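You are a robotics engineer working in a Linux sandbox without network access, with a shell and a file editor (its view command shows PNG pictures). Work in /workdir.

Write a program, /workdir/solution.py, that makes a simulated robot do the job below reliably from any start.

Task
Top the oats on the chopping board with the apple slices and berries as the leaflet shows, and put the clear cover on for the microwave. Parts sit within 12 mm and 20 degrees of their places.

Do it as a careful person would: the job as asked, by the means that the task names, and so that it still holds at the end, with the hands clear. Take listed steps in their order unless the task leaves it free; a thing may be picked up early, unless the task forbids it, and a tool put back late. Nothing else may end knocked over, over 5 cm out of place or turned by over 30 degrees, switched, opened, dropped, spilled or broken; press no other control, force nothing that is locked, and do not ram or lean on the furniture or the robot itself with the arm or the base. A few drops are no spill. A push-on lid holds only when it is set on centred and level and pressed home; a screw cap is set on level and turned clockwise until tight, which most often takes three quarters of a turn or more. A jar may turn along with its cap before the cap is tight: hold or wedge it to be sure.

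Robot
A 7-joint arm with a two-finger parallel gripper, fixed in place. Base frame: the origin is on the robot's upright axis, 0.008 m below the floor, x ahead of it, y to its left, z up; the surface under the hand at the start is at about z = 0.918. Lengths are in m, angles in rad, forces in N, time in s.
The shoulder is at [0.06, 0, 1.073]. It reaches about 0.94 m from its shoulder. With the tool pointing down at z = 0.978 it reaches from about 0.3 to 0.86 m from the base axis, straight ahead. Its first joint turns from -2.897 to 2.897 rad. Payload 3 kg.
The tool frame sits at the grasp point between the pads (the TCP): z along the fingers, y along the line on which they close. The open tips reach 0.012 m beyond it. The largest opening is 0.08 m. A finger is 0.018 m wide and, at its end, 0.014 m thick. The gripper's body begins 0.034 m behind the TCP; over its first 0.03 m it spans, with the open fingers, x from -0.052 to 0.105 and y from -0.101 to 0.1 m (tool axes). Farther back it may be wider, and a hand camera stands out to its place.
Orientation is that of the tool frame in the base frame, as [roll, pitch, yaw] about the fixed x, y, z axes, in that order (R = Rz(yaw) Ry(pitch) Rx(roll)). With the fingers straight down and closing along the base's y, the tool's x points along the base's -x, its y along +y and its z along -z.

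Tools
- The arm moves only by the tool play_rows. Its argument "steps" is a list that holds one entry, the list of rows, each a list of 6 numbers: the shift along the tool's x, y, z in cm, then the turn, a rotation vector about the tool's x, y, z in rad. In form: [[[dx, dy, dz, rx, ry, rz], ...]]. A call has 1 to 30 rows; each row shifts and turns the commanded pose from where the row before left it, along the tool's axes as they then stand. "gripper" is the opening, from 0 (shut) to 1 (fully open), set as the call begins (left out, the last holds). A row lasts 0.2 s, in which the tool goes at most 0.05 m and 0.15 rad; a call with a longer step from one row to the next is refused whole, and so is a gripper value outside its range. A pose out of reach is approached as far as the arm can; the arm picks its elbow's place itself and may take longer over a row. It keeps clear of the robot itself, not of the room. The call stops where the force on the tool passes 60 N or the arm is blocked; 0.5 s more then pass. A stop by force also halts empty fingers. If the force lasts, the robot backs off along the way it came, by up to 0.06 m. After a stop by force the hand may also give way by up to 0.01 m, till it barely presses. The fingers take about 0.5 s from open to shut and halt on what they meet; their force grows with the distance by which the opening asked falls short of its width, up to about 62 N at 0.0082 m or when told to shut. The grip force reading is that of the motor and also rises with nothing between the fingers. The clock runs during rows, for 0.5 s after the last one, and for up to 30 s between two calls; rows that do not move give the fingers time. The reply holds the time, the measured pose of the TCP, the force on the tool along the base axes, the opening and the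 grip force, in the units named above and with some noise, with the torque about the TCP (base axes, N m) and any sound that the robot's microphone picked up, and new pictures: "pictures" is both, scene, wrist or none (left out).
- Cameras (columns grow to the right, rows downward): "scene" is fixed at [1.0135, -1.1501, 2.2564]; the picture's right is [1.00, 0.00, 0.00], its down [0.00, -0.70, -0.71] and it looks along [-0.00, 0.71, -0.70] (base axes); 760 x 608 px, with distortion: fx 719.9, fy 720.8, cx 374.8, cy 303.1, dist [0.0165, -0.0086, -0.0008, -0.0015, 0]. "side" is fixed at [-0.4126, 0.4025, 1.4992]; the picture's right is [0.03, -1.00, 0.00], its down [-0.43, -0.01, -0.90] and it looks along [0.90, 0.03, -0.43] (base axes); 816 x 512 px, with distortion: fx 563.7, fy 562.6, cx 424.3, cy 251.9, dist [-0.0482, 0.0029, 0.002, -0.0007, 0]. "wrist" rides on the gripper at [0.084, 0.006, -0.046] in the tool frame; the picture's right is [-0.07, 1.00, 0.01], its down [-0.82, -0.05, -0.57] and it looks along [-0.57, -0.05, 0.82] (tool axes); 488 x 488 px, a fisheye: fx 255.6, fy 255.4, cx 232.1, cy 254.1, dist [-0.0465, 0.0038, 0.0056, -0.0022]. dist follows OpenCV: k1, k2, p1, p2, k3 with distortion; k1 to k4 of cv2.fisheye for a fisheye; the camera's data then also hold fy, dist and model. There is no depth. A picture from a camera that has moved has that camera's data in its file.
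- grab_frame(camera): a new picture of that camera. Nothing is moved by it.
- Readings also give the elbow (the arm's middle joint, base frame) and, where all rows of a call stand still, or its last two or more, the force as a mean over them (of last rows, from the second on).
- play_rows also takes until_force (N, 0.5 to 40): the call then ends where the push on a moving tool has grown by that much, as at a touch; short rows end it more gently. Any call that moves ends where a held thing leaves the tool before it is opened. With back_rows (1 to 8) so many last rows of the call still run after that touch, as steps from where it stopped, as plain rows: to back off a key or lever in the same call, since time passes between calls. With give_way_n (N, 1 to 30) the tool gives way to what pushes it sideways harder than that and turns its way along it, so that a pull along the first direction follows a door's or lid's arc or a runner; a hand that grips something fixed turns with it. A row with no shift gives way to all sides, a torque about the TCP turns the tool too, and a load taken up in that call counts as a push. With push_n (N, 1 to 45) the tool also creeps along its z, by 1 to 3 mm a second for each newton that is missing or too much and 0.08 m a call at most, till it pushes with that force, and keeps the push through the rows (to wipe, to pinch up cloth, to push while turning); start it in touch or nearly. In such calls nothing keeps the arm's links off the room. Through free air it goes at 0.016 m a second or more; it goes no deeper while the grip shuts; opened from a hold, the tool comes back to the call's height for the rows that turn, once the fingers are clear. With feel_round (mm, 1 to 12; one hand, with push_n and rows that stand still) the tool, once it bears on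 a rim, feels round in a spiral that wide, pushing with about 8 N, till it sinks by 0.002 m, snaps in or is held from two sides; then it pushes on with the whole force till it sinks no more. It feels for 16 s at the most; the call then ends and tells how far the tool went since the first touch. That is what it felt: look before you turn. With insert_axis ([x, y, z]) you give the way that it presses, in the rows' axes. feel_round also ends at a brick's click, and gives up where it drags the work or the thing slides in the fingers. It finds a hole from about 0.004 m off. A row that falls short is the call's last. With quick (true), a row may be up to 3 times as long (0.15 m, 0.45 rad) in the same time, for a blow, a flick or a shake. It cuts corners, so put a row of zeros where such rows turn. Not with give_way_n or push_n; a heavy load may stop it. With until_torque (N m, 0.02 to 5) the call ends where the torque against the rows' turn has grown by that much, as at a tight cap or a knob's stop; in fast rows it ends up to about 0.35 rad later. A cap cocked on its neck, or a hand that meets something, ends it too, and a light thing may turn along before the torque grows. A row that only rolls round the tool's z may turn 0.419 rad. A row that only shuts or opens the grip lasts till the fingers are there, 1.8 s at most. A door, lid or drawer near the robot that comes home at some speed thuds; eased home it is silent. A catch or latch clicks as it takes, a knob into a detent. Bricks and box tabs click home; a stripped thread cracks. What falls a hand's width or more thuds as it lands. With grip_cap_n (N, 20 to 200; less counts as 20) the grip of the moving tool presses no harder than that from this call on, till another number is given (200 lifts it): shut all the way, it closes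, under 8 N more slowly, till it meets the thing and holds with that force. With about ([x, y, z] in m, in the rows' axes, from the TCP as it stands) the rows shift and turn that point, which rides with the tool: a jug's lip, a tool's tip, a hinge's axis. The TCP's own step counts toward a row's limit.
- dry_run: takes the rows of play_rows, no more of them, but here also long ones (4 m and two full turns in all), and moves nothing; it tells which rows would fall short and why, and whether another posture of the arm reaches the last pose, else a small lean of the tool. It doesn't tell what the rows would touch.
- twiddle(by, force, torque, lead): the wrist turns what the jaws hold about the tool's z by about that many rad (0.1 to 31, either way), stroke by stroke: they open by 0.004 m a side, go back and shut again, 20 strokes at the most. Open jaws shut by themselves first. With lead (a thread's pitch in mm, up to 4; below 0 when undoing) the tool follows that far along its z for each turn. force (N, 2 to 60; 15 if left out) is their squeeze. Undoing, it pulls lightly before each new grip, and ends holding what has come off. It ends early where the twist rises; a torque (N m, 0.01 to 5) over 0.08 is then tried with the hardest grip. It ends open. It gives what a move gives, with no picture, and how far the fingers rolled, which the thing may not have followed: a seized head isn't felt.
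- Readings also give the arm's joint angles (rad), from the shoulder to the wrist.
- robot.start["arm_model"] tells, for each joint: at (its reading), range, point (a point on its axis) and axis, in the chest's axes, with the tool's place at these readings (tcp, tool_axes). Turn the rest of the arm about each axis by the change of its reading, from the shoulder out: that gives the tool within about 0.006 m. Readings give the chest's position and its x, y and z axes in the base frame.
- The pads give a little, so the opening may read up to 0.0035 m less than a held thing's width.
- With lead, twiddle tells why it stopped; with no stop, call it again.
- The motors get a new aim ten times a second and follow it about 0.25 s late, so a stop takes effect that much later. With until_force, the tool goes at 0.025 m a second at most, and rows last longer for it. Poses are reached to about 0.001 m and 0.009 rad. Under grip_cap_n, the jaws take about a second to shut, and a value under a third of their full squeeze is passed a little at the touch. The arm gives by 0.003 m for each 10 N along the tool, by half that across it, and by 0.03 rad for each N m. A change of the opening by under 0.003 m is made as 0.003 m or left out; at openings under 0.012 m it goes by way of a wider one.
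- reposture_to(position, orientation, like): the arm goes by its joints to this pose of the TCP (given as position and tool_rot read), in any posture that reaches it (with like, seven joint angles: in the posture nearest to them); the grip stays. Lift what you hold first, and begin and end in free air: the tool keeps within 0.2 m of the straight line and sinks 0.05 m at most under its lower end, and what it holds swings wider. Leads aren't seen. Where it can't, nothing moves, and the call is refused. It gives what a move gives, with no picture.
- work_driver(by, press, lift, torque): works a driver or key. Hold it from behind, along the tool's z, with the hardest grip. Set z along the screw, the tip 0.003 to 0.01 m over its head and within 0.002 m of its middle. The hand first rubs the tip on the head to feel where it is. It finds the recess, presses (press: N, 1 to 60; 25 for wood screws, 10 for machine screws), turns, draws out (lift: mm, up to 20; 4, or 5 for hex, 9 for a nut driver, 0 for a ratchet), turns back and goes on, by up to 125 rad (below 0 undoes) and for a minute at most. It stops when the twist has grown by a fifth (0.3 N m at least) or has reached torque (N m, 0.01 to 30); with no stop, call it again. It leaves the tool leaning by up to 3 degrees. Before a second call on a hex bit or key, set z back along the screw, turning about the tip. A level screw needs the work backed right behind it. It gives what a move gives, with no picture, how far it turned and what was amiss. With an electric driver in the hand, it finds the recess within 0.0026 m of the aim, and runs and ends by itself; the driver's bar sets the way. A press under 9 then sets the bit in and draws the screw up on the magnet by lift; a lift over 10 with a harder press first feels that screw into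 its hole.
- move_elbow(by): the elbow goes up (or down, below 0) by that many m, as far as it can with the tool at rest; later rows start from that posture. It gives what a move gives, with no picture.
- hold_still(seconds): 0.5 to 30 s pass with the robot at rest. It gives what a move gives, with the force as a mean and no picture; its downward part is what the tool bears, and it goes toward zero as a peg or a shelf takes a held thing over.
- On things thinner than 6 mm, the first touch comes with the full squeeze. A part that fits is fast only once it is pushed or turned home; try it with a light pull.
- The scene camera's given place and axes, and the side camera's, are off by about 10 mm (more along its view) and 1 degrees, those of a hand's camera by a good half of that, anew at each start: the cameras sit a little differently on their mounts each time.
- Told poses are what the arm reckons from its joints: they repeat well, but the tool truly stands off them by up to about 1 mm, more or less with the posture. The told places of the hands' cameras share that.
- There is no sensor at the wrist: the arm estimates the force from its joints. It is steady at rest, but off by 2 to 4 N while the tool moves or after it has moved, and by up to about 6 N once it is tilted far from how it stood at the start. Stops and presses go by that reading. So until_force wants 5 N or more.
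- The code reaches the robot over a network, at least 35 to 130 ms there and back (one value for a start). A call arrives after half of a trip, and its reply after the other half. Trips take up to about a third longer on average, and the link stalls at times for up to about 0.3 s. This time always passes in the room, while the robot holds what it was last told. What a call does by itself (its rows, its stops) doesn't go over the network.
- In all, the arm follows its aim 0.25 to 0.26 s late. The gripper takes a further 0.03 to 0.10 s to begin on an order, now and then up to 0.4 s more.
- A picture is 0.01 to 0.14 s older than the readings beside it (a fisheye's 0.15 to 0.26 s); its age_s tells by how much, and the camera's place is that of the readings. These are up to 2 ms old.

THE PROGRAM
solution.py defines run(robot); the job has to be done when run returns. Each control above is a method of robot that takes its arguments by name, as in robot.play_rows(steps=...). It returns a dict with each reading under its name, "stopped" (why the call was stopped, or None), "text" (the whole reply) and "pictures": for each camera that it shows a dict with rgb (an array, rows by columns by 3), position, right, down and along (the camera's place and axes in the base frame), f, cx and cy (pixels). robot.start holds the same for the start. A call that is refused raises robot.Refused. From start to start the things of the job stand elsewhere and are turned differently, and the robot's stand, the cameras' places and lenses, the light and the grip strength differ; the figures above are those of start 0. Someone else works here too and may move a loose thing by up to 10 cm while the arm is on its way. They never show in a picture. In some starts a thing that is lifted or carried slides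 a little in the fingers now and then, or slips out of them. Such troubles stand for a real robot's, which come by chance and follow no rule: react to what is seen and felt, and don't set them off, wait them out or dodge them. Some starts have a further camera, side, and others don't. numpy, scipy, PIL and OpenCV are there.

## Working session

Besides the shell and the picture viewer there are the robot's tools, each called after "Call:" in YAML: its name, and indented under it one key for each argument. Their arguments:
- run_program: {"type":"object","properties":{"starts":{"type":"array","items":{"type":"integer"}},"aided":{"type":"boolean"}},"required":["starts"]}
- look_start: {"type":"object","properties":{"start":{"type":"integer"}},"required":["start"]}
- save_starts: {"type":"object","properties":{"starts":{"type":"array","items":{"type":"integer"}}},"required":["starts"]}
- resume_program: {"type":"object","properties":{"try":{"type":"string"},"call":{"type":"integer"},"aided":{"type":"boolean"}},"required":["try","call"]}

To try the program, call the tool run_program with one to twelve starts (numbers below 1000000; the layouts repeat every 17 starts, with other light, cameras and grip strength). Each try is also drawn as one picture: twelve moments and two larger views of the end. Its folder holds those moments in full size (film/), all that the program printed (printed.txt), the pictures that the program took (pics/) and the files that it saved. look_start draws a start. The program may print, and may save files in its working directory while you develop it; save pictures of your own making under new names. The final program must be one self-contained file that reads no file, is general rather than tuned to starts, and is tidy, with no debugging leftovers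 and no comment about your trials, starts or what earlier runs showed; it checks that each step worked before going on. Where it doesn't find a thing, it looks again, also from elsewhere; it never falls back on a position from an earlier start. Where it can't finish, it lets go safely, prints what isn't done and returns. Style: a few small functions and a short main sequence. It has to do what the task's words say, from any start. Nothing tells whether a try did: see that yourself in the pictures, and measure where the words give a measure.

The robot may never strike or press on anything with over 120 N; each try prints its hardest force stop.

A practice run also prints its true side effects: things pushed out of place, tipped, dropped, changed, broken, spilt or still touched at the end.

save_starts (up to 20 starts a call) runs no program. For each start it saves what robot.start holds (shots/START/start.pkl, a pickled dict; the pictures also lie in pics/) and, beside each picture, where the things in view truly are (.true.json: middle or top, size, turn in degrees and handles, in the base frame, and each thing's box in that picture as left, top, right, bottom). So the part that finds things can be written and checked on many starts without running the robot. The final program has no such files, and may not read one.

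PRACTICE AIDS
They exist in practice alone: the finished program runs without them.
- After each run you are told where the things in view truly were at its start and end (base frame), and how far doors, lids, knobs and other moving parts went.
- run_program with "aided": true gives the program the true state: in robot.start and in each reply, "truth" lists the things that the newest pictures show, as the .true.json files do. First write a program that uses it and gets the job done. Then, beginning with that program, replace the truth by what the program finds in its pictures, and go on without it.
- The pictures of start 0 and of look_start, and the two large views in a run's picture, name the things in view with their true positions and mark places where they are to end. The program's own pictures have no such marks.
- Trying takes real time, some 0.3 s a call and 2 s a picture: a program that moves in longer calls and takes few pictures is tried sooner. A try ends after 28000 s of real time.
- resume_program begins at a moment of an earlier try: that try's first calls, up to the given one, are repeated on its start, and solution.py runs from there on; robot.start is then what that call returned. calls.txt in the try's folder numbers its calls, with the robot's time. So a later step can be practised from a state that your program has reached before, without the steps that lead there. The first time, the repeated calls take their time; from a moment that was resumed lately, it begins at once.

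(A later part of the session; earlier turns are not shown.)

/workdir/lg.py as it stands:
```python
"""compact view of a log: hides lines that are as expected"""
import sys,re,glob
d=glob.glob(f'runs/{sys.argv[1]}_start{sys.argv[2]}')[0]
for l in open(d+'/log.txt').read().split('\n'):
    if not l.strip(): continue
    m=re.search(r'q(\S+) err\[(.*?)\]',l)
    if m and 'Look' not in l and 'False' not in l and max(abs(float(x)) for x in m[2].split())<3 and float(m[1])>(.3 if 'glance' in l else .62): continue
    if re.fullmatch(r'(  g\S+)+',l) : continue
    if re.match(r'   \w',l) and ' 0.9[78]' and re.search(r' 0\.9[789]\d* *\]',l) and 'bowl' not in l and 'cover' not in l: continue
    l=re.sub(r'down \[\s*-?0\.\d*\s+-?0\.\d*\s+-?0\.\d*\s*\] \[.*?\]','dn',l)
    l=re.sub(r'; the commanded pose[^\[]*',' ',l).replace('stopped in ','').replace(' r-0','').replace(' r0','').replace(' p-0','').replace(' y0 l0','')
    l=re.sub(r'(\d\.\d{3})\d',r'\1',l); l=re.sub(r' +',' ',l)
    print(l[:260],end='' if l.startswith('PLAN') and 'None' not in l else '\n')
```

```bash
cd /workdir && wc -l src/* && python3 lg.py 019 113 | head -60
```

```text
   69 src/a_head.py
  109 src/b_view.py
   46 src/c_board.py
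  175 src/d_things.py
  109 src/e_room.py
  144 src/f_arm.py
  199 src/g_kitchen.py
  257 src/h_handle.py
  117 src/i_job.py
 1225 total
SURVEY 35 0.917 46 
 bowl [0.556 0.438 0.998] y326 l0 q0.89 
 cover [0.444 0.580 0.997] q0.78 
 raspb [0.704 0.270 0.942] q0.81 
 apple [0.631 0.541 0.939] y-7 l0 q0.98 
 apple [0.757 0.441 0.939] y135 l0 q0.97 
 apple [0.43 0.419 0.939] y331 l0 q0.97 
 black [0.588 0.283 0.942] q0.99 
 black [0.710 0.401 0.942] q0.97 
 black [0.484 0.325 0.928] q0.93
PLAN 36 t 64.2 bowl [0.482 0.443 1.000] h-94 r11 w40 wd0.004 sl0.018 c0.00 -> [0.469 0.428 1.000] h-94 r11 w40 dn g0.0>4.0@55.9 g22.0>22.0@0.0
PLAN 61 t 121.2 apple slice [0.757 0.441 0.949 ] h-135 p-17 w13 wd0.046 sl0.013 c0.15 -> [0.784 0.372 0.95 ] h-135 p-17 w18 dn g0.0>44.2@16.4 dn g53.0>53.0@0.0
PLAN 88 t 164.5 apple slice [0.786 0.375 0.960] h45 p52 w198 wd0.046 sl0.013 c1.67 -> [0.567 0.455 1.017] h-34 p52 w104 dn g0.0>42.5@16.6
 dn
PLAN 119 t 213.2 apple slice [0.429 0.419 0.952 ] h152 p-17 w-77 wd0.018 sl0.013 c0.38 -> [0.500 0.426 1.006 ] h-4 p-17 w132 dn g0.0>17.6@16.4
 dn
 glance43 False bowl [0.536 0.421 0.998] y326 l0 q0.04 err[-4.4 -2.9 -0.7] tilt0 grip 0.017 17.0
 dn
 glance48 False bowl [0.536 0.421 0.998] y327 l0 q0.08 err[-4.1 -2.7 -0.7] tilt0 grip 0.017 16.8
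 dn
 glance53 False bowl [0.536 0.421 0.998] y326 l0 q0.08 err[-4.5 -2.7 -0.7] tilt0 grip 0.017 16.7
 dn
 glance58 False bowl [0.537 0.421 0.998] y327 l0 q0.04 err[-3.6 -2.1 -0.7] tilt0 grip 0.017 16.6
 m61 apple [0.563 0.458 0.992] y55 l0 q0.96 err[ 0.9 0.8 -0.2] tilt0 dn g25.0>24.4@0.0Looking again: the apple slice could not be set down.
SURVEY 221 0.917 46 
 bowl [0.541 0.424 0.998] y326 l0 q0.82 
 cover [0.445 0.580 0.997] q0.83 
 raspb [0.704 0.270 0.942] q0.81 
 apple [0.631 0.541 0.939] y-7 l0 q0.97 
 apple [0.429 0.419 0.939] y332 l0 q0.96 
 black [0.589 0.282 0.942] q0.99 
 black [0.709 0.401 0.942] q0.98 
 black [0.484 0.325 0.928] q0.94
PLAN 228 t 401.8 apple slice [0.429 0.419 0.951] h151 p-17 w-77 wd0.018 sl0.013 c0.41 -> [0.500 0.427 1.005] h-4 p-17 w132 dn g0.0>17.6@17.0
 dn
 glance84 False bowl [0.536 0.422 0.998] y326 l0 q0.05 err[-4.3 -2. -0.8] tilt0 grip 0.017 16.6
 dn
 glance89 False bowl [0.536 0.420 0.998] y326 l0 q0.09 err[-4.5 -3.1 -0.8] tilt0 grip 0.017 16.3
 dn
 glance94 False bowl [0.536 0.421 0.998] y326 l0 q0.04 err[-4.5 -2.5 -0.8] tilt0 grip 0.017 17.2
 dn
 glance99 False bowl [0.537 0.421 0.998] y327 l0 q0.05 err[-3.8 -2.9 -0.8] tilt0 grip 0.017 16.5
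 m102 apple [0.563 0.458 0.992] y57 l0 q0.96 err[ 0.8 0.7 -0.3] tilt0 dn g25.0>24.4@0.2Looking again: the apple slice could not be set down.
SURVEY 330 0.917 46 
 bowl [0.541 0.424 0.998] y326 l0 q0.84 
 cover [0.445 0.580 0.997] q0.81 
 raspb [0.704 0.270 0.942] q0.80 
 apple [0.631 0.540 0.939] y-7 l0 q0.97 
 apple [0.429 0.419 0.939] y331 l0 q0.97 
 black [0.588 0.282 0.942] q0.99 
 black [0.709 0.401 0.942] q0.98 
 black [0.484 0.325 0.928] q0.95
PLAN 337 t 587.0 apple slice [0.430 0.419 0.951] h151 p-17 w-78 wd0.018 sl0.013 c0.45 -> [0.500 0.426 1.005] h-4 p-17 w132 dn g0.0>17.6@16.4
 dn
 glance125 False bowl [0.541 0.422 0.998] y326 l0 q0.05 err[ 0.2 -1.5 -0.9] tilt0 grip 0.017 16.5
 dn
 glance130 False bowl [0.536 0.421 0.998] y327 l0 q0.06 err[-4.4 -2.8 -0.9] tilt0 grip 0.017 16.8
 dn
 glance135 False bowl [0.536 0.422 0.998] y327 l0 q0.08 err[-4.2 -1.9 -0.9] tilt0 grip 0.017 16.5
 dn
```

```bash
cd /workdir && cat src/a_head.py src/b_view.py src/c_board.py src/d_things.py
```

```text
"""Top the oats with apple slices and berries as the leaflet shows, then cover the bowl.

Everything is found with the wrist camera. Lengths are in m, angles in rad, forces in N.
"""
import copy
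import itertools
import warnings
from dataclasses import dataclass, field, replace

import cv2
import numpy as np
from scipy import ndimage
from scipy.optimize import least_squares
from scipy.spatial.transform import Rotation

warnings.simplefilter("ignore", RuntimeWarning)  # what no picture shows is NaN
RNG = np.random.default_rng(0)
UP = np.array([0.0, 0.0, 1.0])
SHOULDER = np.array([0.06, 0.0, 1.073])
NOMINAL_COUNTER = 0.918


# ---------------------------------------------------------------- geometry

def direction(angle):
    return np.stack([np.cos(angle), np.sin(angle), np.zeros_like(angle)], -1)


def bearing(vector):
    return np.arctan2(vector[1], vector[0])


def wrap(angle, low=-np.pi):
    return (angle - low) % (2 * np.pi) + low


def span(vectors):
    """Horizontal length."""
    return np.hypot(vectors[..., 0], vectors[..., 1])


def turn(rotvec):
    return Rotation.from_rotvec(rotvec).as_matrix()


def circle(radius, z=0.0, count=32):
    return radius * direction(np.linspace(0, 2 * np.pi, count, endpoint=False)) + z * UP


def level_grid(centre, yaw, half_x, half_y, cell):
    x, y = np.meshgrid(np.arange(-half_x, half_x, cell), np.arange(-half_y, half_y, cell))
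    return centre + x[..., None] * direction(yaw) + y[..., None] * direction(yaw + np.pi / 2)


def disc(radius, cell):
    points = level_grid(0 * UP, 0, radius, radius, cell).reshape(-1, 3)
    return points[span(points) < radius]


def maximise(score, start, spread, rounds=14, samples=160):
    """Cross-entropy search; score rates a batch of parameter vectors."""
    best, spread = np.array(start, float), np.array(spread, float)
    for _ in range(rounds):
        trials = best + spread * RNG.standard_normal((samples, len(best)))
        elite = trials[np.argsort(-np.nan_to_num(score(trials), nan=-9))[:samples // 10]]
        best, spread = elite.mean(0), 0.35 * spread + 0.65 * elite.std(0)
    return best, np.nan_to_num(score(best[None])[0], nan=-9)


# ---------------------------------------------------------------- pictures

class View:
    """A picture of the fisheye wrist camera, as log colours; the hand's part of it is NaN."""

    mount_error = np.zeros(6)  # shift and turn in the camera's axes, see calibrate()

    def __init__(self, picture, tcp, tool):
        self.told_axes = Rotation.from_matrix(
            np.column_stack([picture["right"], picture["down"], picture["along"]])).as_matrix()
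        self.told_place = np.array(picture["position"])
        self.focal = np.array([picture["f"], picture["fy"]])
        self.middle = np.array([picture["cx"], picture["cy"]])
        self.distortion = np.array(picture["dist"], float)
        self.rgb = picture["rgb"]
        pixels = np.indices(self.rgb.shape[:2])[::-1].reshape(2, -1).T
        rays = self.rays(pixels) @ self.told_axes.T @ tool
        lens = (self.told_place - tcp) @ tool
        on_hand = -rays[:, 0] * (0.016 - lens[2]) > rays[:, 2] * (lens[0] - 0.012)
        unseen = on_hand | (span(pixels - self.middle) > 0.484 * len(self.rgb))
        self.image = np.log(self.rgb.astype(np.float32) + 8)
        self.image[unseen.reshape(self.rgb.shape[:2])] = np.nan

    @property
    def axes(self):
        return self.told_axes @ turn(self.mount_error[3:])

    @property
    def place(self):
        return self.told_place + self.told_axes @ self.mount_error[:3]

    def rays(self, pixels):
        """Unit rays through these pixels, in the camera's axes."""
        flat = (np.reshape(pixels, (-1, 1, 2)) - self.middle) / self.focal
        flat = cv2.fisheye.undistortPoints(np.ascontiguousarray(flat), np.eye(3), self.distortion)
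        rays = np.c_[flat[:, 0], np.ones(len(flat))]
        return rays / np.linalg.norm(rays, axis=1, keepdims=True)

    def pixels(self, points):
        local = (points - self.place) @ self.axes
        radius = span(local) + 1e-9
        angle = np.minimum(np.arctan2(radius, local[..., 2]), 1.3)
        scale = angle * np.polyval([*self.distortion[::-1], 1], angle ** 2) / radius
        return (local[..., :2] * scale[..., None] * self.focal + self.middle).astype(np.float32)

    def colours(self, points):
        """The log colours seen at a two-dimensional array of points of the room."""
        return cv2.remap(self.image, self.pixels(points), None, cv2.INTER_LINEAR, borderValue=(np.nan,) * 3)

    def without(self, points):
        """This view, less the part that a body with these corners hides."""
        view = copy.copy(self)
        hull = cv2.convexHull(self.pixels(points).astype(np.int32))
        view.image = cv2.fillConvexPoly(self.image.copy(), hull, (np.nan,) * 3)
        return view


def matched_rays(views):
    """Rows of (view, other view, ray, other ray) for the features that two views share."""
    sift = cv2.SIFT_create(1500, contrastThreshold=0.02)
    features = {}
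    for index, view in enumerate(views):
        keys, codes = sift.detectAndCompute(cv2.cvtColor(view.rgb, cv2.COLOR_RGB2GRAY), None)
        if len(keys) > 1:
            features[index] = view.rays([key.pt for key in keys]), codes
    return np.array([[i, j, *features[i][0][best.queryIdx], *features[j][0][best.trainIdx]]
                     for i, j in itertools.combinations(features, 2)
                     for best, second in cv2.BFMatcher().knnMatch(features[i][1], features[j][1], 2)
                     if best.distance < 0.7 * second.distance])


def triangulate(views, matches, mount_error):
    """Where matched rays meet, the angle by which they miss, and whether they cross well."""
    told = np.array([view.told_axes for view in views])
    axes = told @ turn(mount_error[3:])
    places = np.array([view.told_place for view in views]) + told @ mount_error[:3]
    i, j = matches[:, :2].astype(int).T
    first = np.einsum("nab,nb->na", axes[i], matches[:, 2:5])
    second = np.einsum("nab,nb->na", axes[j], matches[:, 5:8])
    normal, base = np.cross(first, second), places[j] - places[i]
    sine = np.linalg.norm(normal, axis=1) + 1e-9
    far_i = (np.cross(base, second) * normal).sum(1) / sine ** 2
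    far_j = (np.cross(base, first) * normal).sum(1) / sine ** 2
    points = (places[i] + first * far_i[:, None] + places[j] + second * far_j[:, None]) / 2
    miss = (base * normal).sum(1) / sine / np.hypot(far_i, far_j)
    near = np.minimum(far_i, far_j)
    return points, miss, (near > 0.06) & (near < 0.8) & (sine > 0.1)


def calibrate(views):
    """Find how the camera truly sits on the hand; returns the feature points of the room."""
    matches, error = matched_rays(views), np.zeros(6)
    stiffness = np.repeat([0.3, 0.15], 3)
    for tolerance in (0.04, 0.008, 0.004):
        _, miss, sound = triangulate(views, matches, error)
        kept = matches[sound & (abs(miss) < tolerance)]
        error = least_squares(lambda e: np.r_[triangulate(views, kept, e)[1], e * stiffness],
                              error, loss="soft_l1", f_scale=tolerance / 4).x
    View.mount_error = error
    return triangulate(views, kept, error)[0]


def blur(image, sigma):
    """Gaussian blur that passes over NaN."""
    known = np.isfinite(image)
    total = cv2.GaussianBlur(np.where(known, image, 0).astype(np.float32), (0, 0), sigma)
    return total / cv2.GaussianBlur(known.astype(np.float32), (0, 0), sigma)


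# ---------------------------------------------------------------- board

BOARD_HALF = np.array([0.25, 0.12])
BOARD_THICKNESS = 0.014


def woodiness(colours):
    """High for bright tan; not for red."""
    return np.minimum(colours @ [1.5, 0.5, -1.5], colours @ [-3, 5, -1.5] + 2)


def board_edges(boards, margin):
    """Points round boards given as rows of (x, y, z, yaw, half length, half width)."""
    along = np.linspace(-0.95, 0.95, 30)
    ones = np.ones_like(along)
    yaw = boards[:, 3:4]
    x = np.r_[along, along, ones, -ones] * (boards[:, 4:5] + margin)
    y = np.r_[ones, -ones, along, along] * (boards[:, 5:6] + margin)
    return boards[:, None, :3] + x[..., None] * direction(yaw) + y[..., None] * direction(yaw + np.pi / 2)


def fit_board(views, board, margins):
    def score(boards):
        inner, outer = board_edges(boards, -margin), board_edges(boards, margin)
        steps = np.array([woodiness(view.colours(inner)) - woodiness(view.colours(outer)) for view in views])
        contrast = np.nan_to_num(np.nanmean(np.tanh(steps / 0.5), 0)).mean(1)
        return contrast - 5 * np.maximum(abs(boards[:, 4:] / BOARD_HALF - 1) - 0.12, 0).sum(1)

    for margin in margins:
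        board, quality = maximise(score, board, margin * np.array([1, 1, 0, 4, 1, 1]))
    return board, quality


def spot_board(views):
    """The best wood-coloured rectangle on the counter, and how clearly it stands out."""
    cell, guesses = 0.008, []
    size = 2 * (BOARD_HALF / cell).astype(int) + 1
    for yaw in np.arange(0, np.pi, 0.1):
        grid = level_grid((NOMINAL_COUNTER + BOARD_THICKNESS) * UP, yaw, 1.2, 1.2, cell)
        wood = np.nanmean([woodiness(view.colours(grid)) for view in views], 0)
        wood = np.nan_to_num(np.clip(wood - np.nanmedian(wood), 0, 0.8))
        contrast = cv2.blur(wood, size) - cv2.blur(wood, size + 12)
        guesses.append((contrast.max(), [*grid.reshape(-1, 3)[contrast.argmax()], yaw, *BOARD_HALF]))
    return fit_board(views, max(guesses)[1], (0.03, 0.015))


# ---------------------------------------------------------------- things

BOWL_RADIUS, BOWL_HEIGHT = 0.0745, 0.067
BOWL_PROFILE = [-0.067, -0.05, -0.025, 0.0], [0.04, 0.058, 0.07, 0.075]  # heights and radii
OATS_RADIUS, OATS_DEPTH = 0.068, 0.014
# The brown specks in the oats (mm), with the bowl turned as the leaflet draws it.
SPECKS = [(-4.5, -5), (-32.5, 14), (-14, -28), (13, -2), (34, 33.5), (0, -47), (41, 26), (-15, 37),
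          (38.5, -24), (-42.5, 14), (-9.5, -26.5), (-28, -28.5), (15, -21), (4, 34), (-29, 5), (-9, -17),
          (-48, -39.5), (25, 41), (-11, 29), (3, -13), (50.5, 2), (19, 26), (6, -53), (17, -7)]
COVER_RADIUS, COVER_HEIGHT = 0.081, 0.066
COVER_SEAT = COVER_HEIGHT - 0.009  # the knob's top over the bowl's rim
COVER_PROFILE = [-0.054, -0.05, -0.038, -0.029, -0.021], [0.082, 0.075, 0.073, 0.06, 0.03]


@dataclass(eq=False)
class Kind:
    """How a thing looks: outlines, each with the colour weights by which its inside stands out."""
    name: str
    outlines: list
    height: float  # of the thing's own origin over what it stands on
    radius: float
    ball: bool = False


def polygon(corners, z, count=40):
    corners = np.array([*corners, corners[0]]) / 1000
    way = np.r_[0, np.cumsum(span(np.diff(corners, axis=0)))]
    stops = (np.arange(count) + 0.5) * way[-1] / count
    return np.c_[np.interp(stops, way, corners[:, 0]), np.interp(stops, way, corners[:, 1]), [z] * count]


ANY_COLOUR = 8 * np.eye(3) - 2.1
FLESH, RED = np.array([-2.0, 6.0, -1.0]), np.array([1.6, -2.3, 0.7])
CUT_FACE = [(22.8 * np.cos(a), 13.5 * np.sin(a) - 4.5) for a in np.linspace(0, np.pi, 15)]
CUT_FACE += [(-20.5, -9), (-6, -9), (0, -7), (6, -9), (20.5, -9)]
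EDGE_FACE = [(21, 8), (-21, 8), (-21, -8), (21, -8)]
SLICE = Kind("apple slice", [(polygon(CUT_FACE, 0.008), FLESH)], 0.008, 0.023)
SKIN_DOWN = Kind("apple slice", [(polygon(EDGE_FACE, 0.009), FLESH)], 0.009, 0.023)
SKIN_UP = Kind("apple slice", [(polygon(EDGE_FACE, 0.004), RED)], 0.009, 0.023)
SLICES = SLICE, SKIN_DOWN, SKIN_UP
RASPBERRY = Kind("raspberry", [(circle(0.0102), RED)], 0.0105, 0.0105, True)
BLACKBERRY = Kind("blackberry", [(circle(0.0107), np.array([-8.5, -5.5, 13.0]))], 0.011, 0.011, True)
COVER = Kind("cover", [(circle(0.014), np.array([-2.0, 3.3, -1.0])),
                       (circle(0.0038), np.array([0.0, -2.0, 0.0]))], COVER_HEIGHT, COVER_RADIUS)
BOWL = Kind("bowl", [(circle(OATS_RADIUS, -OATS_DEPTH, 48), np.array([4.0, -4.0, 3.5])),
                     (circle(BOWL_RADIUS, 0, 48), None)], BOWL_HEIGHT, BOWL_RADIUS)


@dataclass(eq=False)
class Thing:
    kind: Kind
    place: np.ndarray  # a fruit's middle, the middle of the bowl's rim, the top of the cover's knob
    yaw: float = 0.0
    lean: np.ndarray = field(default_factory=lambda: np.zeros(2))
    quality: float = 0.0

    @property
    def axes(self):
        return turn([*self.lean, 0]) @ turn(self.yaw * UP)

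    @property
    def hull(self):
        """Points round the thing's body."""
        kind = self.kind
        if kind is BOWL:
            points = np.concatenate([circle(radius, z) for z, radius in zip(*BOWL_PROFILE)])
        else:
            points = np.r_[circle(kind.radius, -kind.height, 24), circle(kind.radius / 2, -kind.height, 12)]
        return self.place + points @ self.axes.T

    def room(self, points):
        """The points' distance from the thing, in units of the distance one would like to keep."""
        x, y, z = np.moveaxis((points - self.place) @ self.axes, -1, 0)
        radius = np.hypot(x, y)
        if self.kind.ball:
            return (np.hypot(radius, np.maximum(z, 0)) - self.kind.radius) / 0.005
        if self.kind is BOWL:
            outside = np.maximum(radius - np.interp(z + 0.02, *BOWL_PROFILE), z) / 0.012
            return np.maximum(outside, np.minimum((OATS_RADIUS - radius) / 0.006, (z + OATS_DEPTH) / 0.002))
        if self.kind is COVER:
            return np.minimum(np.maximum(radius - np.interp(z - 0.006, *COVER_PROFILE), z + 0.02), np.maximum(radius - 0.02, z)) / 0.012
        beside = np.maximum(abs(x) - 0.023, abs(y) - 0.009)
        if self.kind is SLICE:
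            beside = np.maximum(beside, 0.016 * (np.hypot(x / 0.0228, (y + 0.0045) / 0.0135) - 1))
        return np.maximum(beside, z - self.kind.height) / 0.003


def facing(sight):
    """Axes whose z lie along these unit vectors."""
    x = np.cross([0.0, 1.0, 0.0], sight)
    x /= np.linalg.norm(x, axis=1, keepdims=True)
    return np.stack([x, np.cross(sight, x), sight], -1)


def outline_contrast(views, kind, poses, margin, stride=1):
    """How well the pictures show this kind's outlines at rows of (x, y, z, lean x, lean y, yaw)."""
    own_axes = turn(poses[:, 3:] * [1, 1, 0]) @ turn(poses[:, 3:] * UP)
    lowest = 0.45 if len(views) > 1 else 0.0  # the sine of the flattest sight that counts
    total = 0
    for outline, colour in kind.outlines:
        outward = np.cross(np.roll(outline, -1, 0) - np.roll(outline, 1, 0), UP)
        outward *= margin / span(outward)[:, None]
        pairs = np.r_[(outline - outward)[::stride], (outline + outward)[::stride]]
        steps, weights = np.zeros((2, len(poses), len(pairs) // 2))
        for view in views:
            sight = view.place - poses[:, :3]
            sight /= np.linalg.norm(sight, axis=1, keepdims=True)
            steep = sight[:, 2] > lowest + 0.03
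            if steep.any():
                axes = facing(sight[steep]) if kind.ball else own_axes[steep]
                seen = view.colours(poses[steep, None, :3] + pairs @ axes.swapaxes(1, 2))
                step = np.subtract(*np.split(seen, 2, axis=1))
                step = np.linalg.norm(step @ ANY_COLOUR, axis=-1) if colour is None else step @ colour
                weight = np.isfinite(step) * (sight[steep, 2:] - lowest) ** 2
                steps[steep] += weight * np.tanh(np.nan_to_num(step))
                weights[steep] += weight
        steps /= np.where(weights > 0, np.hypot(weights, 0.03), np.nan)
        share_seen = np.minimum((weights > 0).mean(1) / 0.7, 1)
        total += share_seen * np.nan_to_num(np.nanmean(steps, 1) - 0.5 * np.nanstd(steps, 1))
    return total / len(kind.outlines)


def fit(views, thing, margins=(0.004, 0.002, 0.001), free=True):
    """Fit a thing to the pictures; unless free, its height and lean stay as they are."""
    kind = thing.kind
    size = span(kind.outlines[0][0]).max()
    leans = 0 if kind.ball else free / size
    spread = np.array([1, 1, free, leans, leans, (kind in SLICES) / size * 2])
    pose = np.r_[thing.place, thing.lean, thing.yaw]
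    for margin in margins:
        pose, _ = maximise(lambda poses: outline_contrast(views, kind, poses, margin), pose, spread * margin, 8, 100)
    return Thing(kind, pose[:3], pose[5], pose[3:5], outline_contrast(views, kind, pose[None], 0.0025)[0])


def search(views, kind, spots, cell, count):
    """The likeliest things of a kind that stand on these spots, best first."""
    yaws = np.arange({SLICE: 12, SKIN_UP: 6}.get(kind, 1)) * np.pi / 6
    places = spots + kind.height * UP
    poses = np.concatenate([np.c_[places, np.tile([0, 0, yaw], (len(spots), 1))] for yaw in yaws])
    scores = np.concatenate([outline_contrast(views, kind, part, cell * (1 if kind in SLICES else 0.8), 3)
                             for part in np.array_split(poses, len(poses) // 4000 + 1)])
    guesses = [(SLICE, 0), (SLICE, np.pi), (SKIN_DOWN, 0)] if kind is SLICE else [(kind, 0)]
    found = []
    for _ in range(count):
        pose = poses[scores.argmax()]
        scores[span(poses - pose) < max(kind.radius, 0.016)] = -9
        things = [Thing(face, pose[:3], pose[5] + flip) for face, flip in guesses]
        found.append(max((fit(views, thing, (cell / 2,), free=False) for thing in things), key=quality))
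    if kind is SLICE:
        found += search(views, SKIN_UP, spots, cell, 1)
    return sorted(found, key=quality, reverse=True)


def bowl_turn(views, bowl):
    """How the bowl is turned, told by the specks; where they are not clear, its yaw so far."""
    yaws = np.radians(np.arange(360))
    specks = np.c_[np.array(SPECKS) / 1000, [-OATS_DEPTH] * len(SPECKS)]
    probes = (specks[:, None] + np.r_[[0 * UP], circle(0.003, 0, 6)]).reshape(-1, 3)
    probes = bowl.place + probes @ (turn([*bowl.lean, 0]) @ turn(yaws[:, None] * UP)).swapaxes(1, 2)
    blue = np.array([view.colours(probes)[..., 2].reshape(len(yaws), len(specks), 7) for view in views])
    darkness = np.tanh((np.sort(blue[..., 1:])[..., 1] - blue[..., 0]) / 0.1)
    scores = np.nan_to_num(np.nanmean(darkness, 0)).clip(0).mean(1)
    best = yaws[scores.argmax()]
    return best if scores.max() > 1.5 * scores[abs(wrap(yaws - best)) > 0.15].max() else bowl.yaw


def quality(thing):
    return thing.quality


def apart(thing, others):
    """Whether the thing's middle is outside all of the others."""
    return all(span(thing.place - other.place) > 0.014 and other.room(thing.place) > 1 for other in others)
```

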